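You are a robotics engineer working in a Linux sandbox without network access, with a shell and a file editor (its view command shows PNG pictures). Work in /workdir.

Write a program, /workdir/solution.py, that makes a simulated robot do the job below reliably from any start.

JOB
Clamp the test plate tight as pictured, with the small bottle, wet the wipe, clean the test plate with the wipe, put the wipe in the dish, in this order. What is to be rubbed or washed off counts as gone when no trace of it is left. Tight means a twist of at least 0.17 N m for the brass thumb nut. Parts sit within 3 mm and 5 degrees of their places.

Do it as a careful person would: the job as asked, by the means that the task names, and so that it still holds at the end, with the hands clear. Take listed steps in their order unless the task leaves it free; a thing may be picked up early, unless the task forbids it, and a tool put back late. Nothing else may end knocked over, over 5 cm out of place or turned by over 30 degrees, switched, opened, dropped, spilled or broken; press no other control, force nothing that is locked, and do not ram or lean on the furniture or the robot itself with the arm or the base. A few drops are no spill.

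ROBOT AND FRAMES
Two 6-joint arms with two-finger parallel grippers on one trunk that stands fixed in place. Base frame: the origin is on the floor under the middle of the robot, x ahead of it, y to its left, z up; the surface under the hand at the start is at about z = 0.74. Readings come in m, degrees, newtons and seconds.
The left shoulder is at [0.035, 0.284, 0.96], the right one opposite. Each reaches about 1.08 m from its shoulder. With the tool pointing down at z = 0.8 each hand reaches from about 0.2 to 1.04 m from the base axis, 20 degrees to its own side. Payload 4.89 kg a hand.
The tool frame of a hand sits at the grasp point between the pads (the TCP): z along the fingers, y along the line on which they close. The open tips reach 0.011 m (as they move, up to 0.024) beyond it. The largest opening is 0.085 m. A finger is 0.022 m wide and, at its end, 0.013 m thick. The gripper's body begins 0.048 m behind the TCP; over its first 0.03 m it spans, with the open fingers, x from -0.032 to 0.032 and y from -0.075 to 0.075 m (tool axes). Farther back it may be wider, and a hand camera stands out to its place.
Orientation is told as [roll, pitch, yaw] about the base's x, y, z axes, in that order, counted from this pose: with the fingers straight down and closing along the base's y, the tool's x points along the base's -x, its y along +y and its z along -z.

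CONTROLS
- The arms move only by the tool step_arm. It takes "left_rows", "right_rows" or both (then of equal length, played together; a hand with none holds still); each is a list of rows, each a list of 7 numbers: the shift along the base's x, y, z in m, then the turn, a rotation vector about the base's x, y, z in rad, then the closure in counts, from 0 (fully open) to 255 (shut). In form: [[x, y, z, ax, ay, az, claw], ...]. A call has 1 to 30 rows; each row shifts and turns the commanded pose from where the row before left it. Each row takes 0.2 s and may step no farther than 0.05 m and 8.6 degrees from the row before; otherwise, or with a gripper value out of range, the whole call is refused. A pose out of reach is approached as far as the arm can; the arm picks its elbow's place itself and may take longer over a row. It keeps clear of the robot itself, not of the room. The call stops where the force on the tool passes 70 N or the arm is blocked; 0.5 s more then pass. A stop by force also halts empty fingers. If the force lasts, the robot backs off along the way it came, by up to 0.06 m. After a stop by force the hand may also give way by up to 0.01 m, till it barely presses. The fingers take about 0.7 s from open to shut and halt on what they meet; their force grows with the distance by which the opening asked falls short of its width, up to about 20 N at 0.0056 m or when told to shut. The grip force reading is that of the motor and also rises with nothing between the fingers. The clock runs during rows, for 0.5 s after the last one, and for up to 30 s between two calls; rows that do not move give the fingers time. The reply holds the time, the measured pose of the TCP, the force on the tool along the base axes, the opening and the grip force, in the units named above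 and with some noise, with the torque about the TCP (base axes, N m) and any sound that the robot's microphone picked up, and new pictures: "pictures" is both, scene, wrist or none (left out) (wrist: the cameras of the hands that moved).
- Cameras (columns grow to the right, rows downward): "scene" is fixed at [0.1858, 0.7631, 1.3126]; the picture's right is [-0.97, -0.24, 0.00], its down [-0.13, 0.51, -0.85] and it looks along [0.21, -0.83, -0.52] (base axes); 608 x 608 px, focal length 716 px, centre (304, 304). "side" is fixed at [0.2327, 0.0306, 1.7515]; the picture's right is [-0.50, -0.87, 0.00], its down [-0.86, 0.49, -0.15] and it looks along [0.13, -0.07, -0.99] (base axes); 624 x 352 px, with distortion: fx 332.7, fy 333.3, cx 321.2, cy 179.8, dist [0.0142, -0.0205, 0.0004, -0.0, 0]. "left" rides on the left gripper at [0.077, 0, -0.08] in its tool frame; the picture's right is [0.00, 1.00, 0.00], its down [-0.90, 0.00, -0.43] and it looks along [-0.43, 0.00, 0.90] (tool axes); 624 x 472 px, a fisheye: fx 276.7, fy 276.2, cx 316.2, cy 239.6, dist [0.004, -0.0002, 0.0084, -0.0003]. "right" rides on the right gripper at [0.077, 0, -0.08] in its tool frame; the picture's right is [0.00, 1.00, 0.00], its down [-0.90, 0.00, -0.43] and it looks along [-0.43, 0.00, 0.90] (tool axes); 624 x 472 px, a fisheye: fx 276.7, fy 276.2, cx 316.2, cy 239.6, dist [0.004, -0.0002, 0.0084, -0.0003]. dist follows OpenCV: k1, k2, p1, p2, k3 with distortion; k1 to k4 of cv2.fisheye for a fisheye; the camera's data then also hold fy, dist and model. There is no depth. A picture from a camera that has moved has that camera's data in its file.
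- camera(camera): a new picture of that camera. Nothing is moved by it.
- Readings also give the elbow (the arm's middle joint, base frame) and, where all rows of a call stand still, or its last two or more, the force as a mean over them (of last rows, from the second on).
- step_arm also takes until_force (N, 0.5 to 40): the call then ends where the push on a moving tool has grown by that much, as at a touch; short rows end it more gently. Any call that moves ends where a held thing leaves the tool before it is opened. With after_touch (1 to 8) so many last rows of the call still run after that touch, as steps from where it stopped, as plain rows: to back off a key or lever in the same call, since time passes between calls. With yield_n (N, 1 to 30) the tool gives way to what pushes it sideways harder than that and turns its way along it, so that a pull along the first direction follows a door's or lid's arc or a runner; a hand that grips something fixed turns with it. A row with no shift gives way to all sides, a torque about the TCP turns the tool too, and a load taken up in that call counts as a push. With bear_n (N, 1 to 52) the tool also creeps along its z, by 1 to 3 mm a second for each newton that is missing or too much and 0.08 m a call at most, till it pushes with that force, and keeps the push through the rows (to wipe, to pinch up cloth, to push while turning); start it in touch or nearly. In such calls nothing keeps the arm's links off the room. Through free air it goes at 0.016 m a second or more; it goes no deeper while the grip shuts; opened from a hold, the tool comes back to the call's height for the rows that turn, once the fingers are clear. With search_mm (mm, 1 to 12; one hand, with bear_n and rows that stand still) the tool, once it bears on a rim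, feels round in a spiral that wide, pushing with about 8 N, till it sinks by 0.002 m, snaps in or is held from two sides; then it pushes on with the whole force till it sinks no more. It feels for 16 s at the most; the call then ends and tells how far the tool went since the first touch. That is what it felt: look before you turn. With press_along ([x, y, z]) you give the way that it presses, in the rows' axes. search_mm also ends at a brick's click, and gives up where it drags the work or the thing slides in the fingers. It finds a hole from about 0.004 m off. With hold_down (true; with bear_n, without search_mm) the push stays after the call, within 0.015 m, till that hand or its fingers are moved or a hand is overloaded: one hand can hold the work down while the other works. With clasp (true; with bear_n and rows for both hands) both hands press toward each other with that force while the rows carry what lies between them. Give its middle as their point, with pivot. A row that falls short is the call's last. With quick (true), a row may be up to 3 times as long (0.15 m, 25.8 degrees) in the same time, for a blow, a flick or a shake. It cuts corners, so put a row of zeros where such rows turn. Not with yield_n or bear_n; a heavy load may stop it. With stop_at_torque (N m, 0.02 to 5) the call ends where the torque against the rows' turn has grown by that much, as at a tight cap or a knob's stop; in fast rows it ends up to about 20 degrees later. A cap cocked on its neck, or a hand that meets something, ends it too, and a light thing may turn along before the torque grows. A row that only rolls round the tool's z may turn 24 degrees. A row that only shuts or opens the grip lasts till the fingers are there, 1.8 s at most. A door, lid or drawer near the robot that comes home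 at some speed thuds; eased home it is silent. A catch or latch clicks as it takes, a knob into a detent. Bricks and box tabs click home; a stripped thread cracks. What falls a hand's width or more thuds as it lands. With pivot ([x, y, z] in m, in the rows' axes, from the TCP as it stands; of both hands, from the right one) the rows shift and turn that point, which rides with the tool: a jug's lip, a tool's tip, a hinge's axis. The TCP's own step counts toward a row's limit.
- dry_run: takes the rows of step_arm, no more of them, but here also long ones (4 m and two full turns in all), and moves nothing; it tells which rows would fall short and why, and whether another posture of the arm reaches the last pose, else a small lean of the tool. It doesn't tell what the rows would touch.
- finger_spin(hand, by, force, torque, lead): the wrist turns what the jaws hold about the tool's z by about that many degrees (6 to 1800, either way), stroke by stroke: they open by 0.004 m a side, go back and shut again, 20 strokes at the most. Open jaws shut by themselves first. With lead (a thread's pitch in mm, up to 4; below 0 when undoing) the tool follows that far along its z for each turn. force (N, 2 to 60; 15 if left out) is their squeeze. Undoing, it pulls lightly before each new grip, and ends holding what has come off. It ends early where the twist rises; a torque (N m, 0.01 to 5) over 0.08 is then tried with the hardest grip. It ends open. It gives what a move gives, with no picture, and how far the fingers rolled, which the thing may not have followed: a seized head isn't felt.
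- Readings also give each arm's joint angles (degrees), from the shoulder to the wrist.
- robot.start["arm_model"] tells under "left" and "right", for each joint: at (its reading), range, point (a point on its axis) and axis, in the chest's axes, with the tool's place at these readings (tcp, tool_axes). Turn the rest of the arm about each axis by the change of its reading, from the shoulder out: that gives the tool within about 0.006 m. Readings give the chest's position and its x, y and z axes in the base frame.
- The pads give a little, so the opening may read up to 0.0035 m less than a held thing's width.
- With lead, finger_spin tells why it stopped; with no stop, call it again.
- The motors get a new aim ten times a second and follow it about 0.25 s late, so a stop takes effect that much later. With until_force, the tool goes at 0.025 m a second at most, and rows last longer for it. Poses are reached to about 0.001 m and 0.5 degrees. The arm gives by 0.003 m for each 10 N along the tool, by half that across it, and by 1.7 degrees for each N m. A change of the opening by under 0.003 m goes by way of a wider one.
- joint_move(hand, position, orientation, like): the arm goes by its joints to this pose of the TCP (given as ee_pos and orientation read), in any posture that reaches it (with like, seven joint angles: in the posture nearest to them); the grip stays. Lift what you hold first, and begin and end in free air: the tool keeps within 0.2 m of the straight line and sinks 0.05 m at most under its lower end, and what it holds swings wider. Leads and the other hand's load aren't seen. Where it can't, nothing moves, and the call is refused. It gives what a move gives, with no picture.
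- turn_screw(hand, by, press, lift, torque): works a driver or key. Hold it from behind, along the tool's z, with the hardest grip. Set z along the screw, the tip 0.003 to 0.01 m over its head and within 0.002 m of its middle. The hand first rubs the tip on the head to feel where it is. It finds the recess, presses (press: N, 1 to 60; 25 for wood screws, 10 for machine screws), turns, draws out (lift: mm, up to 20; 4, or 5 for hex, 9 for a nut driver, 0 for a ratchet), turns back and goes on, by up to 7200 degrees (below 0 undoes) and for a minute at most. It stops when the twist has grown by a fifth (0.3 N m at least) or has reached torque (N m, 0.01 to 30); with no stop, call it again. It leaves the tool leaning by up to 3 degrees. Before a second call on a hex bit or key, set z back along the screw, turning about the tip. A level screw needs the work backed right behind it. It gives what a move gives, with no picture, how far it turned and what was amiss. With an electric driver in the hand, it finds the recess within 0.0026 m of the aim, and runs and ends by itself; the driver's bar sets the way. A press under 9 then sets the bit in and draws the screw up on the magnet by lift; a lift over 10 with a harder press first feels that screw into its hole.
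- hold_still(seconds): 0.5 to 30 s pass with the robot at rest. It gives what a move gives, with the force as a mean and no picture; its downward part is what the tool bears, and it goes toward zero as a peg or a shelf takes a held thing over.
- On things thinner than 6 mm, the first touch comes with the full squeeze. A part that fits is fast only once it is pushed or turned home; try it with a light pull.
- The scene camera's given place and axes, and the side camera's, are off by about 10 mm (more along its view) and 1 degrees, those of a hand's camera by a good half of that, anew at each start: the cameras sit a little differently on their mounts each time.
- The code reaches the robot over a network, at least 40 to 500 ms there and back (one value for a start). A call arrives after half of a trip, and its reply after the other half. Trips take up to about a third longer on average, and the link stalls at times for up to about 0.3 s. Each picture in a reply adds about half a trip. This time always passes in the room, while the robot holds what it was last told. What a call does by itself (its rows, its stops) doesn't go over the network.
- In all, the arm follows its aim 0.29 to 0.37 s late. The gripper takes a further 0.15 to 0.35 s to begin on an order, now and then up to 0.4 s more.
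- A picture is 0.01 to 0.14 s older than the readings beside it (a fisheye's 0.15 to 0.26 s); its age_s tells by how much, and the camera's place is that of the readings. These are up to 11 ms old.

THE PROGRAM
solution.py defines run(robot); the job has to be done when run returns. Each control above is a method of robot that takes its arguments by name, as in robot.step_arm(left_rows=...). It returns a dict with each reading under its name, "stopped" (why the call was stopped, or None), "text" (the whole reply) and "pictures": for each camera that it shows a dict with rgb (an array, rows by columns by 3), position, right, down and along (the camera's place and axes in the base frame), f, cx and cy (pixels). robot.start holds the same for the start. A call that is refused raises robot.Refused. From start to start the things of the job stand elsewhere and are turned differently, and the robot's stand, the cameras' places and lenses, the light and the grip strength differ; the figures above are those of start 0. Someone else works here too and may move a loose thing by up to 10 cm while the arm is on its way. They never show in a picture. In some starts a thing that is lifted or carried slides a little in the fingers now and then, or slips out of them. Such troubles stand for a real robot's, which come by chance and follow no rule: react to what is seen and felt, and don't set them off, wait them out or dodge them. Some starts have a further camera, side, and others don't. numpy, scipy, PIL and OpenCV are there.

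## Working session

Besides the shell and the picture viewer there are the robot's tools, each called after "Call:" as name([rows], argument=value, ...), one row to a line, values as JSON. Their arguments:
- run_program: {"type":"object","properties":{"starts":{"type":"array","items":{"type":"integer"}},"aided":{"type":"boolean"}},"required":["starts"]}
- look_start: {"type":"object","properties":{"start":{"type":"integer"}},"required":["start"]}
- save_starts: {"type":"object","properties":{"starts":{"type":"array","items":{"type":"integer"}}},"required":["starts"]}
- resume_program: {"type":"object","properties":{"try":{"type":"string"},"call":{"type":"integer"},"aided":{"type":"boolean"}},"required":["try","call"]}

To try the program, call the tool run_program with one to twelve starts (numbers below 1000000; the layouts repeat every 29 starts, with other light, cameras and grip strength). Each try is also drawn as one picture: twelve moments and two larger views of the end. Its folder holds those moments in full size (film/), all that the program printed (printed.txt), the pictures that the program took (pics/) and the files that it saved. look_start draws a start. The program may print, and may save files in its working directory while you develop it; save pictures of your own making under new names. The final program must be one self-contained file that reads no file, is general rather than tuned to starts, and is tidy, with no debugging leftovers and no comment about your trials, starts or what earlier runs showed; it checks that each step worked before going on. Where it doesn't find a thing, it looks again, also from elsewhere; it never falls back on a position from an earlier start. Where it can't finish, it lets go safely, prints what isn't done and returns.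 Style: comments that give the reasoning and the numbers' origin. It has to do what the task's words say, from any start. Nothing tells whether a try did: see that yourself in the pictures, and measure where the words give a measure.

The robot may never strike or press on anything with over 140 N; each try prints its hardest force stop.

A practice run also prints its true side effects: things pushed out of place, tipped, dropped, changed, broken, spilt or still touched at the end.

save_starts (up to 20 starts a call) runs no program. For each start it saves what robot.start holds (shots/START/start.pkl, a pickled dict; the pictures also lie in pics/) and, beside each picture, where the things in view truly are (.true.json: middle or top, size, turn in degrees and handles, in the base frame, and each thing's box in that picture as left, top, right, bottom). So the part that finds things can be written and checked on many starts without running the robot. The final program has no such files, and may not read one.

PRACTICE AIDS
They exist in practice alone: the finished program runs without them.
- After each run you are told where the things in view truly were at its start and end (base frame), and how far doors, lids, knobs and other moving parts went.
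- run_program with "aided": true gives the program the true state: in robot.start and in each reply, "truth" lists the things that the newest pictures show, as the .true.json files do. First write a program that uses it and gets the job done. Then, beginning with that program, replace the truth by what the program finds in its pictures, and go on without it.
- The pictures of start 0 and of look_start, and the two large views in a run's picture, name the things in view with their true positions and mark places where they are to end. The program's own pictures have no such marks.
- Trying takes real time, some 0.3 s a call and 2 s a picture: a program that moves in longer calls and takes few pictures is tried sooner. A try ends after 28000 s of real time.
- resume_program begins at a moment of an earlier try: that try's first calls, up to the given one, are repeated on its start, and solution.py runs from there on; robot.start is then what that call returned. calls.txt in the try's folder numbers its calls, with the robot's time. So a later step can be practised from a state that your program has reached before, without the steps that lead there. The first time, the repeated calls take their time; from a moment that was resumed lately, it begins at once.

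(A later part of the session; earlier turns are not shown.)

```bash
cd /workdir; cat src/c.py
```

```text
# ---------------------------------------------------------------- the things of the job

class Thing:
    """A thing with its frame at the middle of its underside and x along its length.

    size is its box, tone tells from table-balanced colours how much a spot looks like it,
    edges are fitted to pictures, and blocks (middle, half sizes, rounding) stand for it when
    the hand has to keep clear.  period is the turn after which it looks the same (0: round).
    """

    def __init__(self, name, size, tone, edges, period, blocks=None, level=None):
        self.name, self.size, self.tone, self.edges, self.period = name, np.array(size), tone, edges, period
        self.shape = blocks or [((0, 0, size[2] / 2), self.size / 2, 0.0)]
        self.level = size[2] * 0.7 if level is None else level
        self.balls = np.array([(*np.add(middle, p), radius) for middle, half, radius in self.shape for p in
                               itertools.product(*(np.linspace(-h, h, int(np.ceil(h / 0.01)) + 1) for h in half))])
        self.frame = None

    def blocks(self, F=None):
        F = self.frame if F is None else F
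        return [] if F is None else [(F @ frame(*middle), half, radius) for middle, half, radius in self.shape]

    def template(self, u, v):
        """The tone expected at these spots: 1 on the thing, 0 in a rim round it, else nan."""
        if self.period:
            outside = np.maximum(abs(u) - self.size[0] / 2, abs(v) - self.size[1] / 2)
        else:
            outside = np.hypot(u, v) - self.size[0] / 2
        return np.where(outside < 0.012, 1 - ramp(outside, -0.001, 0.003), np.nan)


class Plate(Thing):
    """The plate looks pale, with two blue pictures and a step wedge that tell its turn."""

    def template(self, u, v):
        tone = 0.35 * super().template(u, v)
        tone[(abs(abs(u) - 0.045) < 0.041) & (abs(v - 0.001) < 0.0335)] = 1
        tone[(abs(u + 0.02) < 0.024) & (abs(v + 0.0415) < 0.005)] = 1
        tone[np.hypot(u - 0.046, v - 0.003) < 0.031] = 0.55
        tone[(v > -0.018) & (abs(u + 0.046) < 0.5 * (0.022 - v))] = 0.4
        return tone


def chroma(rgb, weights):
    """A colour difference with the brightness divided out, so that shadows don't count."""
    return rgb @ np.array(weights, np.float32) / (rgb.mean(-1) + 0.02)


# The limits lie between the table (0) and the things: bare metal and white cloth read about
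# 0.25 on BLUE, the print and the cap 0.5 to 1, the red bar 1.2 on RED, brass 1 on YELLOW.
def grey_tone(rgb):
    return ramp(chroma(rgb, BLUE), 0.04, 0.16)


def print_tone(rgb):
    return ramp(chroma(rgb, BLUE), 0.0, 0.75)


def red_tone(rgb):
    return ramp(chroma(rgb, RED), 0.35, 0.8)


def brass_tone(rgb):
    return ramp(chroma(rgb, YELLOW), 0.12, 0.45) * (1 - red_tone(rgb))


def navy_tone(rgb):
    return ramp(chroma(rgb, BLUE), 0.36, 0.54) * (1 - ramp(rgb[..., 1], 0.75, 0.9))


def dark_tone(rgb):
    return 1 - ramp(rgb.mean(-1), 0.6, 0.85)


BASE_TOP, SHEET = 0.016, 0.0006
STUD_X, STUD_Y, STUD_TOP = 0.054, 0.060, 0.037
PIN_X, PIN_TOP = -0.063, 0.0275
HOLE = (0.5, 0, -1)  # a hole is darker or, with the table behind it, less blue than the metal


def make_base():
    studs = [((STUD_X, y, STUD_TOP / 2), (0, 0, STUD_TOP / 2 - 0.003), 0.003) for y in (-STUD_Y, STUD_Y)]
    pins = [((PIN_X, y, PIN_TOP / 2), (0, 0, PIN_TOP / 2 - 0.003), 0.003) for y in (-0.11, 0.11)]
    # The foot lies in its own shadow, so only the rounded top edges are used.
    edges = rectangle(-0.1003, 0.1003, -0.1353, 0.1353, BASE_TOP, DARK, wall=np.nan, fillet=0.0025)
    return Thing("base", (0.2, 0.27, BASE_TOP), dark_tone, edges, 180,
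                 [((0, 0, BASE_TOP / 2), (0.1, 0.135, BASE_TOP / 2), 0)] + studs + pins, BASE_TOP)


def make_plate():
    # The lip stands along the +y edge, next to the holes.
    edges = np.concatenate([rectangle(x0, x1, -0.0327, 0.0343, SHEET, BLUE, 0.003)
                            for x0, x1 in ((-0.086, -0.004), (0.004, 0.086))])
    edges = edges[(abs(edges[:, 0] - 0.046) > 0.021) | (edges[:, 4] < 0.5)]  # the flower reaches the rim
    wedge = rectangle(-0.06, 0.0035, -0.0466, -0.0367, SHEET, BLUE, 0.003)
    rim = rectangle(-0.1, 0.1, -0.075, 0.075, SHEET, BLUE, 0.008)
    edges = np.concatenate([edges, wedge[wedge[:, 4] < -0.5], rim[rim[:, 4] < 0.5]]
                           + [circle(x, STUD_X, 0.0036, SHEET, HOLE, 16) for x in (-STUD_Y, STUD_Y)])
    return Plate("plate", (0.2, 0.15, 0.018), print_tone, edges, 360,
                 [((0, 0, 0), (0.1, 0.075, SHEET / 2), 0), ((0, 0.075, 0.009), (0.1, SHEET / 2, 0.009), 0)], SHEET)


def make_head_bar():
    # Its side walls mirror the table, so the top edges count from every side.
    edges = np.concatenate([rectangle(-0.095, 0.095, -0.011, 0.011, 0.013, ANY)]
                           + [circle(x, 0, 0.0034, 0.013, DARK, 20) for x in (-STUD_Y, STUD_Y)])
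    return Thing("silver bar", (0.19, 0.022, 0.013), grey_tone, edges, 180)


def make_tail_bar():
    return Thing("red bar", (0.24, 0.018, 0.015), red_tone,
                 rectangle(-0.1195, 0.1195, -0.0085, 0.0085, 0.015, RED, wall=0.015), 180)


def make_nut():
    # A knurled disc on a narrower collar.
    edges = np.r_[circle(0, 0, 0.0122, 0.0142, YELLOW, 40, wall=0.0065), circle(0, 0, 0.0032, 0.0142, DARK, 16)]
    return Thing("nut", (0.025, 0.025, 0.015), brass_tone, edges, 0, [((0, 0, 0.0075), (0, 0, 0), 0.0125)])


def make_bottle():
    # It is found by its cap; x points the way that the open lid hangs.
    blocks = [((0, 0, 0.06), (0, 0, 0.05), 0.025), ((0, 0, 0.137), (0, 0, 0), 0.02),
              ((0.031, 0, 0.162), (0, 0, 0), 0.019)]
    return Thing("bottle", (0.034, 0.034, 0.175), navy_tone,
                 circle(0, 0, 0.016, 0.147, (-1, 0, 0.7), 40, wall=0.017), 0, blocks, 0.141)


def make_wipe():
    return Thing("wipe", (0.075, 0.075, 0.004), grey_tone,
                 rectangle(-0.0375, 0.0375, -0.0375, 0.0375, 0.004, BLUE, wall=0.003), 90)


def make_dish():
    walls = [((x * 0.061, y * 0.051, 0.011), (0.004 if x else 0.065, 0.004 if y else 0.055, 0.011), 0)
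             for x, y in ((1, 0), (-1, 0), (0, 1), (0, -1))]
    return Thing("dish", (0.13, 0.11, 0.022), grey_tone,
                 rectangle(-0.065, 0.065, -0.055, 0.055, 0.022, BLUE, wall=np.nan), 180, walls)


# ---------------------------------------------------------------- searching

def top_view(tone, views, points, blockers):
    """The mean tone over the views at a grid of world points; nan where none sees them."""
    total, weights = 0.0, 0.0
    for view in views:
        rgb, seen = view.colours(points)
        seen &= ~hidden(points.reshape(-1, 3), view.camera[:3, 3], blockers).reshape(seen.shape)
        # Flat views smear whatever has height, so steep ones count most; under 20 degrees not at all.
        ray = view.camera[:3, 3] - points
        steep = ray[..., 2] / np.linalg.norm(ray, axis=-1)
        weight = np.where(seen & (steep > 0.34), steep ** 8, 0)
        total, weights = total + weight * tone(rgb), weights + weight
    return np.where(weights > 0, total / (weights + 1e-12), np.nan)


def likely_places(thing, views, area, blockers, cell, doubtful=None):
    """Slide and turn the thing's template over a top view; gives the three best (score, frame).

    area is a frame on the surface and the x and y limits of the search in it.  Where
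    doubtful(x, y) is true, bare table doesn't count against the thing.
    """
    F, (x0, x1), (y0, y1) = area
    x, y = np.meshgrid(np.arange(x0, x1, cell), np.arange(y0, y1, cell), indexing="ij")
    tone = top_view(thing.tone, views, place(F, np.stack([x, y, 0 * x + thing.level], -1)), blockers)
    if doubtful:
        tone[doubtful(x, y) & (tone < 0.15)] = np.nan
    seen = np.isfinite(tone).astype(np.float32)
    tone = np.nan_to_num(tone).astype(np.float32)
    half = int(np.hypot(*thing.size[:2]) / 2 / cell) + 6
    a, b = np.mgrid[-half:half + 1, -half:half + 1] * cell

    def correlate(image, kernel):
        return cv2.filter2D(image, -1, kernel.astype(np.float32), borderType=cv2.BORDER_CONSTANT)

    turns = np.arange(0, thing.period or 1, 4)
    scores = []
    for turn in np.radians(turns):
        t = thing.template(a * np.cos(turn) + b * np.sin(turn), b * np.cos(turn) - a * np.sin(turn))
        w = np.isfinite(t) / np.isfinite(t).sum()
        variance, t = np.nanvar(t), np.nan_to_num(t)
        error = correlate(tone ** 2, w) - 2 * correlate(tone, w * t) + correlate(seen, w * t * t)
        # 1 is a perfect match and 0 no better than a plain surface; what is hidden proves nothing.
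        match = 1 - error / np.maximum(correlate(seen, w), 0.05) / variance
        scores.append(match * np.sqrt(abs(correlate(seen, t / t.sum()))))
    scores, out = np.array(scores), []
    for _ in range(3):
        k, i, j = np.unravel_index(scores.argmax(), scores.shape)
        out.append((scores[k, i, j], F @ frame(x[i, j], y[i, j], 0, turns[k])))
        alike = abs(wrap(turns - turns[k], thing.period or 360)) < 30
        scores[alike, max(i - 6, 0):i + 7, max(j - 6, 0):j + 7] = -1
    return out


def settle(thing, F, views, blockers, reach=0.007):
    """Fit a thing that rests on something: it lies about level, at about the height of F."""
    if thing.period:
        return fit(thing.edges, F, views, [0.01, 0.01, 0, 0, 0, 0.1], reach, blockers)
    return fit(thing.edges, F, views, [0.01, 0.01], reach, blockers)


def search(thing, views, area, blockers, cell=0.003, doubtful=None):
    """How well the thing's look and edges match the views at best (0: nowhere), and its frame there."""
    best = 0.0, None
    for score, F in likely_places(thing, views, area, blockers, cell, doubtful):
        if score > 0.35:
            F, quality = settle(thing, F, views, blockers, 2.5 * cell)
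            if quality > 0.3 and score * quality > best[0]:
                best = score * quality, F
    return best


def turn_to_lid(F, views):
    """Turn the bottle's frame so that x points where the lid, a disc leaning 50 degrees, is seen."""
    disc = place(frame(0.031, 0, 0.162, pitch=-50), circle(0, 0, 0.012, 0, DARK, 16)[:, :3])
    turns = np.arange(0, 360, 4)
    tone = top_view(navy_tone, views, np.array([place(F @ frame(yaw=turn), disc) for turn in turns]), [])
    score = ndimage.gaussian_filter1d(np.nan_to_num(tone, nan=0.3).mean(1), 3, mode="wrap")
    return F @ frame(yaw=turns[score.argmax()])
```

```bash
cd /workdir; cat src/d.py
```

```text
# ---------------------------------------------------------------- an arm and its hand

class Arm:
    """The kinematics of an arm, from the robot's own description of it."""

    def __init__(self, start, side):
        model, chest, tool = start["arm_model"][side], np.eye(4), np.eye(4)
        chest[:3, :3], chest[:3, 3] = np.transpose(start["chest axes"]), start["chest position"]
        tool[:3, :3], tool[:3, 3] = np.transpose(model["tool_axes"]) * [-1, 1, -1], model["tcp"]
        self.used = np.any(model["axis"], 1)
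        self.rest, self.hand = np.radians(model["at"])[self.used], chest @ tool
        self.points = place(chest, model["point"])[self.used]
        self.axes = np.array(model["axis"])[self.used] @ chest[:3, :3].T
        # Keep 4 degrees from each stop, the elbow from lying straight or folding onto the
        # body, and the wrist's middle joint 28 degrees from where two axes line up.
        self.limits = np.array(model["range"])[self.used] + [4, -4]
        self.limits[2], self.limits[4] = (15, 153), (28, 152)

    def forward(self, joints):
        """The hand's frame, and a point on each joint's axis and its direction."""
        T, points, axes = np.eye(4), [], []
        for point, axis, turn in zip(self.points, self.axes, joints - self.rest):
            points.append(place(T, point))
            axes.append(T[:3, :3] @ axis)
            link = twist([0, 0, 0, *axis * turn])
            link[:3, 3] = point - link[:3, :3] @ point
            T = T @ link
        return T @ self.hand, np.array(points), np.array(axes)

    def solve(self, pose, joints):
        """Joints near the given ones that reach the pose (damped Newton steps), or None."""
        goal = frame(*pose)
        for _ in range(16):
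            F, points, axes = self.forward(joints)
            miss = step_between(F, goal)
            if abs(miss).max() < 0.002:
                return joints
            J = np.r_[np.cross(axes, F[:3, 3] - points).T, axes.T]
            step = J.T @ np.linalg.solve(J @ J.T + 1e-5 * np.eye(6), miss)
            joints = joints + step * min(1, 0.6 / abs(step).max())
        return None

    def allows(self, joints, blocks):
        """Whether the joints are within their limits and the links, as balls of 0.065 m, are clear."""
        if joints is None or np.any(np.clip(np.degrees(joints), *self.limits.T) != np.degrees(joints)):
            return False
        F, points, _ = self.forward(joints)
        links = [*np.linspace(points[2], points[3], 5), points[4], place(F, [0, 0, 0.242])]
        return gap(np.c_[links, np.full(len(links), 0.065)], blocks) > 0.005

    def strain(self, pose):
        """A cost that grows as the wrist comes close to the arm's foot, where it may meet the trunk."""
        return ramp(0.35 - np.hypot(*(place(frame(*pose), [0, 0, 0.242]) - self.points[0])[:2]), 0, 0.08)

    def posture(self, pose, blocks):
        """The joints at this pose, or None.  The last joint has under a full turn, so they are unique."""
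        joints = self.rest
        for share in (0, 0.5, 1) if abs(pose[4]) > 20 else (1,):
            solved = self.solve(pose * [1, 1, 1, 1, share], joints)
            joints = joints if solved is None and share < 1 else solved
        if joints is not None:
            joints = np.r_[joints[:-1], wrap(joints[-1], 2 * np.pi)]
        return joints if self.allows(joints, blocks) else None

    def follow(self, poses, joints, blocks):
        """The joints at the end of a way through the poses, or None if the arm can't take it."""
        for pose in subdivide(poses, 0.08, 25):
            joints = self.solve(pose, joints)
            if not self.allows(joints, blocks):
                return None
        return joints


class Hand:
    """Moves one hand and keeps its readings, its camera's calibration and what it holds."""

    def __init__(self, robot, side):
        self.robot, self.side, self.arm = robot, side, Arm(robot.start, side)
        self.sign = 1 if side == "left" else -1
        self.mount, self.tint, self.brightness, self.base = np.eye(4), None, None, None
        self.claw, self.load, self.hold = 0, None, None
        self.note(robot.start)
        self.forget_aim()

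    def note(self, reply):
        self.reply = reply
        self.frame = frame(*reply[self.side + "_ee_pos"], *reply[self.side + "_orientation"][::-1])
        self.joints = np.radians(reply[self.side + "_joint angles"])[self.arm.used]
        self.opening, self.grip = reply[self.side + "_opening"], reply[self.side + "_finger_force"]

    def forget_aim(self):
        # Rows count from the commanded pose, which can't be read.  The hand lands some 0.3 mm
        # and 0.15 degrees round it, so it is tracked here and corrected by a running mean.
        self.aim, self.landings = self.frame.copy(), 0

    @property
    def pose(self):
        return pose_of(self.aim)

    def view(self):
        return View(self.reply["pictures"][self.side], self, self.frame, self.opening)

    def from_here(self, poses):
        """The present pose and the given ones, with whole turns taken out of the first step."""
        turns = poses[0][3] - self.pose[3] - wrap(poses[0][3] - self.pose[3])
        return [self.pose] + [np.subtract(pose, [0, 0, 0, turns, 0]) for pose in poses]

    def steps(self, poses, shift, turn):
        frames = [self.aim] + [frame(*pose) for pose in subdivide(self.from_here(poses), shift, turn)]
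        return [step_between(A, B) for A, B in itertools.pairwise(frames)]

    def reaches(self, poses):
        """The robot's own word on a way; it also knows its trunk and the other arm."""
        for coarse in (1, 1.5, 2.5, 4):
            steps = self.steps(poses, 0.15 * coarse, 40 * coarse)
            if len(steps) <= 30:
                break
        try:
            reply = self.robot.dry_run(**{self.side + "_rows": [[*step.tolist(), self.claw] for step in steps]})
        except self.robot.Refused:
            return True  # too long to ask about; the way has passed this program's own checks
        return "fall short" not in reply["text"]

    def play(self, steps, claws=None, look=False, **options):
        """Send rows.  Tells whether they ended at a touch that was asked for."""
        claws = [self.claw] * len(steps) if claws is None else claws
        self.claw = claws[-1]
        rows = [[*map(float, step), int(claw)] for step, claw in zip(steps, claws)]
        # The arm is 0.37 s late and a picture 0.26 s old at most; two rows more let both catch up.
        rows += [[0.0] * 6 + [int(self.claw)]] * (2 if look else 0)
        while rows:
            part, rows = rows[:30], rows[30:]
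            pictures = {"pictures": "wrist"} if look and not rows else {}
            self.note(self.robot.step_arm(**{self.side + "_rows": part}, **pictures, **options))
            for row in part:
                self.aim = stepped(self.aim, row[:6])
            stopped = self.reply["stopped"] or ""
            if "as much as was asked" in stopped:
                way = np.array(part[0][:3]) / np.linalg.norm(part[0][:3])
                self.aim[:3, 3] += way * (way @ (self.frame - self.aim)[:3, 3])
                return True
            if stopped or "bear_n" in options or "out of reach" in self.reply["text"]:
                self.forget_aim()
            if stopped or "out of reach" in self.reply["text"]:
                raise Trouble(stopped or f"the {self.side} hand fell short")
        return False

    def move(self, *poses, claw=None, pace=0.045, look=False):
        """Go through the poses in straight lines, at most pace m in each row."""
        self.claw = self.claw if claw is None else claw
        steps = self.steps(poses, pace, min(8, 250 * pace)) or [np.zeros(6)]
        self.play(steps, look=look)
        # The motors ignore a change of aim under 1 mm or 0.5 degrees, so only larger ones teach anything.
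        fresh = np.repeat([np.linalg.norm(steps[-1][:3]) > 0.004, np.linalg.norm(steps[-1][3:]) > 0.025], 3)
        self.landings = np.minimum(self.landings + fresh, 6)
        self.aim = stepped(self.aim, step_between(self.aim, self.frame) * fresh / np.maximum(self.landings, 1))

    def lift(self, by, **options):
        self.move(raised(self.pose, by), **options)

    def lower(self, depth, force=2.5, pace=0.001):
        """Go straight down, gently; tells whether something was touched on the way."""
        count = max(1, int(np.ceil(depth / pace)))
        return self.play([[0, 0, -depth / count, 0, 0, 0]] * count, until_force=force)

    def set_claw(self, claw, look=False):
        self.play([np.zeros(6)], [claw], look)

    def balls(self, opening=None):
        """The gripper and what it holds, as balls in the hand frame."""
        balls = gripper_balls(self.opening if opening is None else opening)
        return balls if self.load is None else np.r_[balls, carried(self.hold, self.load.balls)]
```

```bash
cd /workdir; cat src/e.py
```

```text
# ---------------------------------------------------------------- looking and getting about

HIGH = 0.97  # a TCP height at which the fingertips pass 30 mm over the bottle, the tallest loose thing


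class Room:
    """What is known of the work place, and how a hand looks at it and moves through it.

    One hand works at a time; the other waits at the side.
    """

    def __init__(self, robot):
        self.robot, self.hands = robot, [Hand(robot, "right"), Hand(robot, "left")]
        self.hand = self.hands[0]
        self.base, self.plate, self.head_bar, self.tail_bar = make_base(), make_plate(), make_head_bar(), make_tail_bar()
        self.bottle, self.wipe, self.dish, self.nuts = make_bottle(), make_wipe(), make_dish(), [make_nut(), make_nut()]
        # What stands out best comes first, as each find hides its place from the later searches.
        self.things = [self.bottle, self.tail_bar, self.plate, self.dish, self.wipe, self.head_bar, *self.nuts]
        self.whim, self.dice = 0.0, np.random.default_rng(0)

    def on_base(self, *pose):
        return self.base.frame @ frame(*pose)

    # ----- obstacles

    def furniture(self):
        """The leaflet's leaning stand (wherever along the bench it is), the wall and the scrap tray."""
        return [(self.on_base(0.27, 0.06, 0, 0, 36) @ frame(0.02, 0, 0.165), (0.02, 0.34, 0.165), 0),
                (self.on_base(0.63, 0, 0), (0.1, 2, 2), 0), (self.on_base(0.05, 0.505, 0), (0.15, 0.07, 0.035), 0)]

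    def blocks(self, *left_out):
        things = [thing for thing in [self.base, *self.things] if thing not in left_out]
        return [block for thing in things for block in thing.blocks()] + self.furniture()

    def tall_blocks(self, *left_out):
        """What the links of an arm could meet."""
        table = (self.on_base(0, 0, -0.02), (2, 2, 0.02), 0)
        return [table] + self.furniture() + ([] if self.bottle in left_out else self.bottle.blocks())

    def blockers(self, thing, level=0.0):
        """What may hide a thing that rests at this level above the table."""
        out = self.base.blocks()[:1] if level < BASE_TOP / 2 else []
        for other in self.things:
            if other is not thing and other is not self.hand.load and other.frame is not None:
                if other is not self.plate and other.frame[2, 3] + other.size[2] > TABLE + level + 0.002:
                    out += [(other.frame @ frame(z=0.011), other.size / 2, 0)] if other is self.dish else other.blocks()
        return out

    # ----- ways

    def route(self, hand, start, goal, joints, balls, floor, left_out=()):
        """A way up, across and down, at the lowest clear height from floor on, and the joints at its end."""
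        blocks, turn = self.blocks(*left_out), wrap(goal[3] - start[3])
        for via, turn in itertools.product((False, True), (turn, turn - np.copysign(360, turn))):
            end = np.r_[goal[:3], start[3] + turn, goal[4]]
            middle = [np.r_[self.on_base(0.03)[:3, 3], (start[3:] + end[3:]) / 2]] if via else []
            for z in np.arange(max(start[2], end[2], floor), 1.2, 0.02):
                across = [at_height(pose, z) for pose in (start, *middle, end)]
                if gap(swept(across, balls), blocks) > 0.015:
                    arrived = hand.arm.follow([start, *across, end], joints, self.tall_blocks(*left_out))
                    if arrived is not None:
                        return [*across, end], arrived
                    break
        return None, None

    def travel(self, goal, floor=None, **options):
        """Take the working hand to a pose.  Loads stay low, so that a slip does little harm."""
        hand = self.hand
        if floor is None:
            floor = 0 if hand.load or np.hypot(*(goal - hand.pose)[:2]) < 0.03 else HIGH
        way, _ = self.route(hand, hand.pose, goal, hand.joints, hand.balls(), floor, [hand.load])
        if way is None:
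            raise Trouble(f"the {hand.side} hand has no clear way")
        hand.move(*way, **options)

    def use(self, hand):
        """Let this hand work, after the other has gone to its side."""
        if hand is not self.hand:
            self.park()
            self.hand = hand
            # The two arms' readings differ by some tenths of a mm, so each has its own base.
            self.base.frame = self.base.frame if hand.base is None else hand.base

    def park(self):
        self.travel(np.array([0.38, 0.55 * self.hand.sign, 1.15, 0, 0]), claw=0)

    def choose(self, options, left_out=()):
        """The cheapest option that its arm can do, or None; that hand then is the working one.

        An option is a cost, a hand, legs and a note for the caller.  A leg is a list of poses
        that the hand goes through; from leg to leg it travels.  After a failure the costs
        are blurred, so that the next attempt goes another way.
        """
        options = sorted(options, key=lambda option: option[0] + self.whim * self.dice.random()
                         + 0.25 * (option[1] is not self.hand))
        links, known, refusals = self.tall_blocks(*left_out), {}, 0

        def can_do(hand, leg):
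            key = hand.side, np.round(leg, 3).tobytes()
            if key not in known:
                joints = hand.arm.posture(leg[0], links)
                known[key] = joints is not None and hand.arm.follow(leg, joints, links) is not None
            return known[key]

        for _, hand, legs, note in options:
            if refusals < 40 and all(can_do(hand, leg) for leg in legs):
                way = self.whole_way(hand, legs, left_out)
                if way:
                    self.use(hand)
                    if hand.reaches(way):
                        return legs, note
                refusals += 1
        return None, None

    def whole_way(self, hand, legs, left_out):
        way, joints = [hand.pose], hand.joints
        for leg in legs:
            more, joints = self.route(hand, way[-1], leg[0], joints, gripper_balls(0.04), HIGH, left_out)
            if more is None:
                return None
            leg = [pose + more[-1] - leg[0] for pose in leg]
            way, joints = way + more + leg[1:], hand.arm.follow(leg, joints, self.tall_blocks(*left_out))
            if joints is None:
                return None
        return way[1:]

    def room_at(self, leg, balls, blocks):
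        """The clearance along a leg and on the way straight down to it."""
        return gap(swept([raised(leg[0], 0.18), *leg], balls), blocks)

    # ----- looking

    def look(self, *poses, **options):
        """A picture from the working hand, after it has gone through these poses."""
        self.hand.move(*poses or [self.hand.pose], look=True, **options)
        return self.last_view()

    def last_view(self):
        view = self.hand.view()
        view.balance(self.base.frame)
        return view

    def look_down(self, F, height, hands=None):
        """A picture of a spot from the given height over it, with the hand turned as little as may be."""
        options, blocks = [], self.blocks()
        for hand, yaw, more in itertools.product(hands or self.hands, range(-180, 180, 30), (0, 0.05, 0.1, 0.15)):
            # The camera sits 0.077 m behind the TCP and the fingers hide what lies ahead of it.
            pose = pose_of(frame(*F[:3, 3], yaw) @ frame(0.03, 0, height + more))
            if self.room_at([pose], gripper_balls(0.085), blocks) > 0.015:
                options.append((abs(wrap(yaw - hand.pose[3])) / 720 + 4 * more, hand, [[pose]], None))
        legs, _ = self.choose(options)
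        if legs is None:
            raise Trouble("no place to look from")
        self.travel(legs[0][0], claw=0, look=True)
        return self.last_view()

    def find_base(self):
        """Find the base in pictures from high up, before the table's colour is known."""
        views = []
        for x, y in ((0.42, 0.22), (0.58, 0.2), (0.4, 0.32)):
            for hand in self.hands:
                hand.move(at_height(hand.pose, 1.1), np.array([x, y * hand.sign, 1.1, 0, 0]), claw=0, look=True)
                views.append(hand.view())
                views[-1].table_colour = np.percentile(views[-1].rgb.mean(2)[views[-1].free_pixels() > 0], 75)
            area = frame(z=TABLE), (0.15, 0.95), (-0.45, 0.45)
            score, F = likely_places(self.base, views, area, [], 0.008)[0]
            if score > 0.4:
                # The studs are on the side away from the robot.
                self.base.frame = frame(*F[:3, 3], wrap(yaw_of(F), 180))
                for view in views:
                    view.balance(self.base.frame)
                return views
        raise Trouble("the base is not to be seen")

    def survey(self, hand):
        """Pictures of the whole work place; the first ones of a hand also calibrate its camera."""
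        self.use(hand)
        views, s = [], hand.sign
        for x, y, z, yaw in ((0.05, 0.22, 0.26, 0), (0.16, 0.15, 0.29, 0), (0.03, -0.04, 0.24, -80),
                             (0.05, 0, 0.24, 0), (0.03, 0.04, 0.24, 80)):
            blur = self.whim * self.dice.uniform(-0.05, 0.05, 2)
            pose = pose_of(self.on_base(x + blur[0], y * s + blur[1], z, yaw * s))
            if self.choose([(0, hand, [[pose]], None)])[0]:
                self.travel(pose, claw=0, look=True)
                views.append(self.last_view())
        if hand.base is None:
            self.calibrate(views, 0.025)
        return views

    def calibrate(self, views, reach):
        """Fit the camera's mount, given to about 6 mm and 0.6 degrees, together with the base's place."""
        spread = [0.05, 0.05, 0, 0, 0, 0.2] + [0.01] * 3 + [0.02] * 3
        F, before = self.base.frame, self.hand.mount
        for window in (reach, 0.002):
            F, quality = fit(self.base.edges, F, views, spread, window, self.blockers(self.base, BASE_TOP))
        print(f"DBG calibrate {self.hand.side} q={quality:.2f} base {pose_of(F).round(4)}")
        if quality < 0.7:
            self.hand.mount = before
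            raise Trouble("the base's edges don't fit the pictures")
        self.hand.base = self.base.frame = F

    def find(self, thing, views, near=None):
        """Search the views for a thing, on the table and on the base, everywhere or near a frame."""
        results = []
        for level in (0, BASE_TOP):
            limits = np.array([(-0.18, 0.38), (-0.42, 0.5)] if level == 0 else [(-0.2, 0.2), (-0.24, 0.24)])
            if near is not None:
                middle, reach = local(self.base.frame, near[:3, 3])[:2, None], 0.12 + thing.size[0] / 2
                limits = np.clip(limits, middle - reach, middle + reach)
            if np.diff(limits).min() > 0.03 and (level == 0 or max(results)[0] < 0.6):
                # A plate that is wedged under the base sinks out of sight up to 0.1 m from it.
                beside_base = (lambda x, y: (abs(x) < 0.2) & (abs(y) < 0.235)) if thing is self.plate else None
                merit, F = search(thing, views, (self.on_base(0, 0, level), *limits), self.blockers(thing, level),
                                  doubtful=None if level else beside_base)
                twins = [nut.frame for nut in self.nuts if thing in self.nuts and nut is not thing]
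                if F is not None and all(other is None or apart(F, other) > 0.015 for other in twins):
                    results.append((merit, level, F))
            results.append((0, -1 - level, None))
        merit, _, thing.frame = max(results, key=lambda result: result[0])
        print(f"DBG find {thing.name} merit {merit:.2f}", None if thing.frame is None else pose_of(thing.frame).round(4))
        if thing is self.bottle and thing.frame is not None:
            thing.frame = turn_to_lid(thing.frame, views)

    def locate(self, *things):
        """Make sure that the places of these things are known, with new surveys if need be."""
        views = []
        for hand in sorted(self.hands, key=lambda hand: hand is not self.hand):
            if any(thing.frame is None for thing in things):
                views += self.survey(hand)
                for thing in self.things:
                    if thing.frame is None:
                        self.find(thing, views)
        for thing in things:
            if thing.frame is None:
                raise Trouble(f"the {thing.name} is not to be seen")

    def check(self, thing, view, leeway=0.008):
        """Measure a thing again in a close picture; it is a trouble if it isn't where it was."""
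        before = thing.frame
        F, quality = settle(thing, before, [view], self.blockers(thing, before[2, 3] - TABLE))
        print(f"DBG check {thing.name} q={quality:.2f} moved {(local(before, F[:3, 3]) * 1e3).round(1)} {wrap(yaw_of(F) - yaw_of(before)):.2f}")
        if quality > (0.75 if thing is self.plate else 0.5):
            thing.frame = F
        else:
            self.find(thing, [view], before)
        if thing.frame is None or apart(thing.frame, before) > leeway:
            raise Trouble(f"the {thing.name} is not where it was")
        turn = wrap(yaw_of(thing.frame) - yaw_of(before))
        if thing is not self.bottle:
            # Keep calling the same end x, so that a planned grip stays the same.
            thing.frame = thing.frame @ frame(yaw=(wrap(turn, thing.period) if thing.period else 0) - turn)
        if abs(wrap(yaw_of(thing.frame) - yaw_of(before))) > (25 if thing is self.bottle else 6):
            raise Trouble(f"the {thing.name} has been turned")

    def look_at_bottle(self):
        """Only a look from above tells for sure which way the lid hangs."""
        self.locate(self.bottle)
        view = self.look_down(self.bottle.frame, 0.26)
        self.check(self.bottle, view, 0.03)
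        self.bottle.frame = turn_to_lid(self.bottle.frame, [view])
        return view

    def get_acquainted(self):
        """Find the base, calibrate both cameras and find all loose things."""
        views = self.find_base()
        self.hand = self.hands[1]
        for hand in self.hands:
            own = self.survey(hand)
            if self.bottle.frame is None:
                self.find(self.bottle, own + [view for view in views if view.hand is hand])
            if self.bottle.frame is not None:
                # Views from close by pin down the camera's shift, which far ones mix up with its turn.
                for y, yaw in ((0.03, 70), (0.03, -70), (0, 0)):
                    pose = pose_of(self.on_base(0, y, 0.1, yaw * hand.sign))
                    if self.room_at([pose], gripper_balls(0.085), self.blocks()) > 0.04:
                        if self.choose([(0, hand, [[pose]], None)])[0]:
                            self.travel(pose, look=True)
                            own.append(self.last_view())
                self.calibrate(own, 0.002)
            views += own
        for thing in self.things:
            thing.frame = None
        for thing in self.things:
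            self.find(thing, views)
```

```bash
cd /workdir; cat src/f.py src/g.py; cat dev/wrap.py dev/build.sh dev/ft.py dev/dbg.py dev/t10.py
```

```text
# ---------------------------------------------------------------- picking up and fitting parts

def cramped(room):
    """The cost of little clearance: 1 where things touch, 0 from 10 mm on."""
    return 1 - ramp(room, 0, 0.01)


class Handling(Room):
    """Picking things up, measuring them in the hand and setting them down."""

    def plan(self, thing, grips, width, endings):
        """Choose a hand, a grip and an ending for a thing; the bottle is moved if it is in the way.

        A grip is a cost and the hand's frame in the thing's frame; endings(grip) gives a cost,
        a leg and a note for each way to finish.  Gives the grip, the opening, the leg and the note.
        """
        self.locate(thing, self.bottle)
        for left_out in ([thing], [thing, self.bottle], [thing]):
            around, tall, options, rooms = self.blocks(*left_out), self.tall_blocks(*left_out)[1:], [], {}
            for (cost, grip), slack in itertools.product(grips, (0.012, 0.006)):
                pick, balls = pose_of(thing.frame @ grip), gripper_balls(min(width + slack, 0.085))
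                room = self.room_at([pick], balls, around)
                for more, leg, note in endings(grip) if room > -0.002 else []:
                    key = np.round(leg, 3).tobytes()
                    if key not in rooms:
                        rooms[key] = self.room_at(leg, balls, tall)
                    if rooms[key] > 0.003:
                        total = cost + more + 2 * cramped(room) + cramped(rooms[key] / 2) + 0.4 * (slack < 0.01)
                        options += [(total + hand.arm.strain(pick) + hand.arm.strain(leg[0]), hand, [[pick], leg],
                                     (grip, min(width + slack, 0.085), leg, note)) for hand in self.hands]
            legs, choice = self.choose(options, left_out)
            if legs and self.bottle in left_out:
                self.shift_bottle([leg[0][:2] for leg in legs])
            elif legs:
                print(f"DBG plan {thing.name} {self.hand.side} pick {legs[0][0].round(3)} put {legs[1][0].round(3)} open {choice[1]:.3f}")
                return choice
            elif self.bottle in left_out:
                break
        raise Trouble(f"no way to take the {thing.name}")

    def approach(self, thing, grip, opening):
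        """Come down to 35 mm over a grip, and look twice on the way: someone may have moved the thing."""
        self.travel(raised(pose_of(thing.frame @ grip), 0.12), claw=claw_for(opening), look=True)
        self.check(thing, self.last_view())
        self.check(thing, self.look(raised(pose_of(thing.frame @ grip), 0.035)))

    def pick(self, thing, grip, opening):
        hand = self.hand
        self.approach(thing, grip, opening)
        hand.move(raised(pose_of(thing.frame @ grip), 0.026))
        if hand.lower(0.026, force=4, pace=0.003):
            raise Trouble(f"the fingers met something beside the {thing.name}")
        hand.set_claw(255)
        hand.load, hand.hold = thing, inv(hand.frame) @ thing.frame
        hand.lift(0.03, pace=0.01, look=True)
        self.measure_hold()

    def measure_hold(self):
        """Fit the held thing in the last picture.  Between flat pads it can slide and swing, but hardly turn."""
        hand, view = self.hand, self.last_view()
        thing, F = hand.load, hand.frame @ hand.hold
        # One picture can't tell how far off a small round thing is, so its height is taken as known.
        spread = [0.01, 0.002, 0.004, 0.01, 0.1, 0.02] if thing.period else [0.003, 0.003]
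        for reach in (0.003, 0.008, 0.016):
            fitted, quality = fit(thing.edges, F, [view], spread, reach)
            if quality > 0.5:
                hand.hold = inv(hand.frame) @ fitted
                print(f"DBG hold {thing.name} q={quality:.2f} reach {reach} {(hand.hold[:3, 3] * 1e3).round(1)} {pose_of(hand.hold)[3:].round(2)} roll {np.degrees(hand.hold[2, 1]):.2f} op {hand.opening} f {hand.grip}")
                return
        print(f"DBG hold {thing.name} q={quality:.2f} FAILED")
        raise Trouble(f"the {thing.name} is not in the fingers as it should be")

    def pose_for(self, F, anchor=(0, 0, 0)):
        """The hand's pose that brings what it holds to the frame F, exactly so at the anchor point."""
        pose = pose_of(F @ inv(self.hand.hold))
        pose[:3] += place(F, anchor) - place(frame(*pose) @ self.hand.hold, anchor)
        return pose

    def line_up(self, pose):
        """Go to a pose and see that the turn is right within 0.15 degrees, which is 0.3 mm at a bar's end."""
        hand = self.hand
        for _ in range(5):
            hand.move(pose + [0, 0, 0.006, 2, 0], pose)
            if not hand.load.period or abs(wrap(yaw_of(hand.frame) - pose[3])) < 0.15:
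                break

    def thread(self, target, anchor, entry, depth, enough):
        """Lower the held part over its studs, whose tops are entry m above the target frame.

        It is on once it has sunk enough (m) below their tops; it goes depth (m) below them at most.
        The holes have about 0.5 mm of play, so a miss is followed by tries in a widening spiral.
        """
        hand, thing = self.hand, self.hand.load
        self.travel(self.pose_for(target @ frame(z=entry + 0.006), anchor), look=True)
        for attempt in range(16):
            self.measure_hold()
            radius, angle = 0.0004 * np.sqrt(max(attempt - 1, 0)), 2.4 * attempt
            aside = frame(radius * np.cos(angle), radius * np.sin(angle), entry + 0.004)
            self.line_up(self.pose_for(target @ aside, anchor))
            touched = hand.lower(0.004 + depth)
            sunk = target[2, 3] + entry - place(hand.frame @ hand.hold, anchor)[2]
            print(f"DBG thread {thing.name} try {attempt} touched {touched} sunk {sunk * 1e3:.1f} at {(local(target, place(hand.frame @ hand.hold, anchor)) * 1e3).round(2)} yaw {wrap(yaw_of(hand.frame @ hand.hold) - yaw_of(target)):.2f} F {hand.reply[hand.side + '_ft_force']}")
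            if sunk > enough:
                return
            hand.lift(0.006 + sunk, look=True)
        raise Trouble(f"the {thing.name} doesn't go on")

    def let_go(self, opening, F):
        """Open the fingers and rise; F is where the thing should now be."""
        hand = self.hand
        hand.set_claw(claw_for(opening))
        hand.load.frame, hand.load = F, None
        hand.lift(0.04, pace=0.01)

    def press(self, F, force):
        """Press on a spot with the shut fingertips; gives the height at which it holds, counted from F."""
        hand, over = self.hand, raised(pose_of(F), tip_depth(0) + 0.02)
        self.travel(over, claw=255)
        hand.lower(0.03, force=2)
        hand.lower(0.02, force=force)
        hand.lift(0.001)
        height = hand.frame[2, 3] - tip_depth(0) - F[2, 3]
        print(f"DBG press height {height * 1e3:.1f} F {hand.reply[hand.side + '_ft_force']}")
        hand.lift(0.04)
        return height


# ---------------------------------------------------------------- the job

PLATE_TOP = BASE_TOP + SHEET
NUT_SEAT = PLATE_TOP + 0.013


class Job(Handling):

    def fit_part(self, thing, grips, width, seats):
        """Pick up a part for one of its seats (poses on the base); gives that seat's frame and the opening."""
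        def endings(grip):
            return [(0, [pose_of(self.on_base(*seat) @ grip)], seat) for seat in seats]

        grip, opening, _, seat = self.plan(thing, grips, width, endings)
        self.pick(thing, grip, opening)
        return self.on_base(*seat), opening

    def confirm(self, thing, seat):
        """See from above that a part lies on its seat."""
        self.travel(raised(self.hand.pose, 0.06), claw=0, look=True)
        self.check(thing, self.last_view(), 0.002)
        if abs(wrap(yaw_of(thing.frame) - yaw_of(seat), thing.period)) > 2:
            raise Trouble(f"the {thing.name} lies askew")

    def mount_plate(self):
        """The plate goes on first, holes over the studs and lip to the back; it is carried by the lip."""
        plate = self.plate
        grips = [(15 * abs(x), frame(x, 0.075, 0.0275, yaw)) for x in (0, -0.02, 0.02) for yaw in (0, 180)]
        seat, opening = self.fit_part(plate, grips, SHEET, [(0, 0, BASE_TOP, -90)])
        self.thread(seat, (0, STUD_X, 0), STUD_TOP - BASE_TOP, 0.023, 0.012)
        self.let_go(opening, seat)
        self.confirm(plate, seat)

    def mount_head_bar(self):
        """A finger lands on the plate's lip when the bar is 9 mm down the studs; the rest it slides by itself."""
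        grips = [(15 * abs(x), frame(x, 0, 0.0295, yaw)) for x in (0, -0.015, 0.015) for yaw in (0, 180)]
        seat, _ = self.fit_part(self.head_bar, grips, 0.022, [(STUD_X, 0, PLATE_TOP, yaw) for yaw in (90, -90)])
        self.thread(seat, (0, 0, 0), STUD_TOP - PLATE_TOP, 0.012, 0.005)
        self.let_go(0.029, seat)
        self.confirm(self.head_bar, seat)

    def spins(self, stud):
        """The ways to stand over a stud, each with the half turn that finger_spin sweeps."""
        poses = [pose_of(stud @ frame(z=0.038, yaw=yaw)) for yaw in range(-180, 180, 15)]
        return [(0, [pose, pose + [0, 0, 0, 8, 0], pose - [0, 0, 0, 190, 0]], None) for pose in poses]

    def fasten(self, y):
        """Set a nut on a stud and turn it till it is tight."""
        stud = self.on_base(STUD_X, y, NUT_SEAT)
        self.locate(*self.nuts)
        nut = min((nut for nut in self.nuts if apart(nut.frame, self.on_base(STUD_X, -y)) > 0.003),
                  key=lambda nut: apart(nut.frame, stud))
        # Held by its upper 9 mm, so that the fingertips later pass over the plate's lip.
        grips = [(0, frame(z=0.03, yaw=yaw)) for yaw in range(-180, 180, 15)]
        grip, opening, leg, _ = self.plan(nut, grips, 0.025, lambda grip: self.spins(stud))
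        self.pick(nut, grip, opening)
        hand, stud = self.hand, self.on_base(STUD_X, y, NUT_SEAT, 0)
        self.thread(frame(*stud[:3, 3], leg[0][3] + yaw_of(hand.hold)), (0, 0, 0), STUD_TOP - NUT_SEAT, 0.003, -0.002)
        nut.frame, hand.load = stud @ frame(z=STUD_TOP - NUT_SEAT), None
        for _ in range(8):
            reply = self.robot.finger_spin(hand=hand.side, by=720, lead=1.0, torque=0.25)
            hand.note(reply)
            hand.forget_aim()
            hand.claw = claw_for(0.037)
            print("DBG spin", reply["stopped"], reply.get("fingers rolled"), reply.get("strokes"), pose_of(hand.frame).round(4), hand.grip)
            pose = np.r_[stud[:2, 3], max(nut.frame[2, 3] + 0.028, stud[2, 3] + 0.033), leg[0][3], 0]
            way = hand.pose
            way[3] = leg[0][3] - (leg[0][3] - way[3] + 20) % 360 + 20
            view = self.look(at_height(way, pose[2]), pose)
            nut.frame, quality = fit(nut.edges, frame(*stud[:2, 3], nut.frame[2, 3]), [view], [0.0003, 0.0003, 0.005], 0.004)
            print(f"DBG nut q={quality:.2f} {(local(stud, nut.frame[:3, 3]) * 1e3).round(2)}")
            if "torque asked" in (reply["stopped"] or ""):
                break
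        hand.lift(0.04)

    def mount_tail_bar(self):
        """Held 20 mm off its middle, so that the camera sees the near end."""
        grips = [(0, frame(-0.02 * np.cos(np.radians(yaw)), 0, 0.028, yaw)) for yaw in (0, 180)]
        seat, _ = self.fit_part(self.tail_bar, grips, 0.018, [(PIN_X, 0, PLATE_TOP, yaw) for yaw in (90, -90)])
        self.thread(seat, (0, 0, 0), PIN_TOP - PLATE_TOP, 0.013, 0.005)
        print("DBG", self.hand.reply.get("heard"))
        self.hand.lower(0.01, force=15)
        print("DBG", self.hand.reply.get("heard"), self.hand.frame[2, 3])
        self.let_go(0.028, seat)
        self.press(self.on_base(PIN_X, 0, PLATE_TOP + 0.015, self.hand.pose[3] - yaw_of(self.base.frame)), 20)
        self.confirm(self.tail_bar, seat)


def run(robot):
    job = Job(robot)
    job.get_acquainted()
    for step in (job.mount_plate, job.mount_head_bar, lambda: job.fasten(STUD_Y), lambda: job.fasten(-STUD_Y), job.mount_tail_bar):
        try:
            step()
        except Trouble as trouble:
            print("TROUBLE", trouble)
            return


# ======== practice wrapper (not part of the final program)
_run = run
def run(robot):
    import pickle, builtins, time, traceback, sys
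    np.set_printoptions(suppress=True)
    class Spy:
        Refused = robot.Refused
        def __init__(s): s.start = robot.start; s.n = 0; s.t = 0; s.pics = 0; s.truth = []
        def __getattr__(s, name):
            def call(**k):
                s.n += 1; o = getattr(robot, name)(**k); s.t = o.get('time', s.t)
                if o.get('pictures'): s.pics += len(o['pictures']); s.truth = o.get('truth', [])
                if o.get('heard'): print('DBG heard', o['heard'])
                if o.get('stopped') and 'as much as' not in o['stopped'] and name == 'step_arm': print('DBG stopped', o['stopped'])
                return o
            return call
    spy = Spy(); globals()['SPY'] = spy; out = builtins.print; log = open('dbg.txt', 'w')
    def show(*a):
        out(f'[{spy.n} p{spy.pics} {spy.t:.0f}s]', *a, file=log, flush=True)
        if not str(a[0]).startswith('DBG'): out(f'[{spy.n} {spy.t:.0f}s]', *a)
    globals()['print'] = show
    fits = []; real_fit = fit
    def spy_fit(edges, F, views, spread, reach=0.006, blockers=()):
        r = real_fit(edges, F, views, spread, reach, blockers)
        if len(views) == 1:
            v = views[0]; d = {k: x for k, x in v.__dict__.items() if k not in ('hand', 'rgb')}
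            fits.append(dict(by=sys._getframe(1).f_code.co_name, call=spy.n, pic=spy.pics, edges=edges, F=F, view=d, mount=v.hand.mount, side=v.hand.side,
                             spread=spread, reach=reach, blockers=blockers, out=r, truth=spy.truth))
        return r
    globals()['fit'] = spy_fit
    t0 = time.process_time()
    try: _run(spy)
    except Exception: out(traceback.format_exc())
    pickle.dump(fits, open('fits.pkl', 'wb'))
    print('DBG cpu', round(time.process_time() - t0))
#!/bin/bash
# builds solution.py with the practice wrapper appended
cd /workdir; cat src/[a-h].py > solution.py; [ "$1" = plain ] || cat dev/wrap.py >> solution.py; python3 -m pyflakes solution.py 2>/dev/null; python3 -c "import ast;ast.parse(open('solution.py').read())"
exec(open('/workdir/dev/vt.py').read()); exec(open('/workdir/dev/dbg.py').read())
from PIL import Image
np.set_printoptions(suppress=True)
def fits(run):
    d=glob.glob(f'/workdir/runs/{run}*')[0]; L=pickle.load(open(d+'/fits.pkl','rb')); P=sorted(glob.glob(d+'/pics/*.png')); P=[p for p in P if not p.split('/')[-1].startswith('000_')]
    for f in L:
        v=View.__new__(View); v.__dict__.update(f['view']); v.hand=H(); v.hand.mount=f['mount']; v.rgb=np.array(Image.open(P[f['pic']-1]).convert('RGB')).astype(np.float32); f['v']=v
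    return L
def overlay(th,F,v,blockers=(),size=None,zoom=4,at=None,reach=.002,edges=None):
    pt,n,c=outline(th.edges if edges is None else edges,F,v,blockers)
    ctr=v.project(place(F,[0,0,th.level] if at is None else at)); size=size or (70,70)
    im=cv2.getRectSubPix(v.rgb,size,tuple(map(float,ctr))); im=np.clip(cv2.resize(im,None,fx=zoom,fy=zoom,interpolation=cv2.INTER_CUBIC),0,255).astype(np.uint8)
    P=lambda p:tuple(((p-ctr)*zoom+(np.array(size)*zoom-1)/2).round().astype(int).tolist())
    if len(pt):
        px,ac,ok=find_edges(v,F,pt,n,c,reach)
        for a,b,o in zip(v.project(place(F,pt)),px,ok):
            cv2.circle(im,P(a),1,(0,255,0) if o else (255,0,255),-1)
            if o: cv2.line(im,P(a),P(b),(255,0,0))
    return im
exec(open('/workdir/dev/ft.py').read())
ims=[]
for r in ('032_start1','032_start3','032_start27'):
    L=fits(r+'/'); nut=make_nut(); bar=make_head_bar()
    n=[f for f in L if f['edges'].shape==nut.edges.shape]; b=[f for f in L if f['edges'].shape==bar.edges.shape and f['by']=='measure_hold']
    for f in n[1:3]+n[-1:]: ims.append(overlay(nut,f['out'][0],f['v'],size=(90,90),zoom=3))
    f=b[-1]; ims.append(overlay(bar,f['out'][0],f['v'],size=(135,135),zoom=2,at=[-.07*np.sign(np.cos(np.radians(yaw_of(f['F'])-yaw_of(f['v'].hand_frame)))),0,.013]))
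    ims.append(overlay(bar,f['out'][0],f['v'],size=(90,90),zoom=3,at=[.06*np.sign(np.cos(np.radians(yaw_of(f['F'])-yaw_of(f['v'].hand_frame)))),0,.013]))
mont(ims,'/workdir/pics/m.png',5,1)
```

```bash
cd /workdir; sed -i "s#d=glob.glob(f'/workdir/runs/{run}\*')\[0\]#d='/workdir/runs/'+run.rstrip('/')#" dev/ft.py; python3 dev/t10.py; cat dev/vt.py; ls runs | tail -12
```

```text
import sys,pickle,glob,time; sys.path.insert(0,'/workdir/dev')
from lay import base as truebase; from mont import mont; from tr import truth
for f in 'abc':
    if glob.glob(f'/workdir/src/{f}.py'): exec(open(f'/workdir/src/{f}.py').read())
class H:
    def __init__(s): s.mount=np.eye(4); s.tint=None; s.brightness=160.
STARTS=[0,1,5,7,11,14,16,21,25,27,15,20]
def loadviews(s):
    L=pickle.load(open(f'/workdir/runs/030_start{s}/log.pkl','rb')); hs={'left':H(),'right':H()}; out=[]
    for l in L:
        h=l['cam']; r=l['read']; ro,p,y=r[h+'_orientation']
        v=View(l['pic'],hs[h],frame(*r[h+'_ee_pos'],y,p,ro),r[h+'_opening']); v.name=l['name']; v.side=h; out.append(v)
    return out,hs
030_start20
030_start21
030_start25
030_start27
030_start5
030_start7
031_start1
031_start3
032_start1
032_start14
032_start27
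032_start3
```

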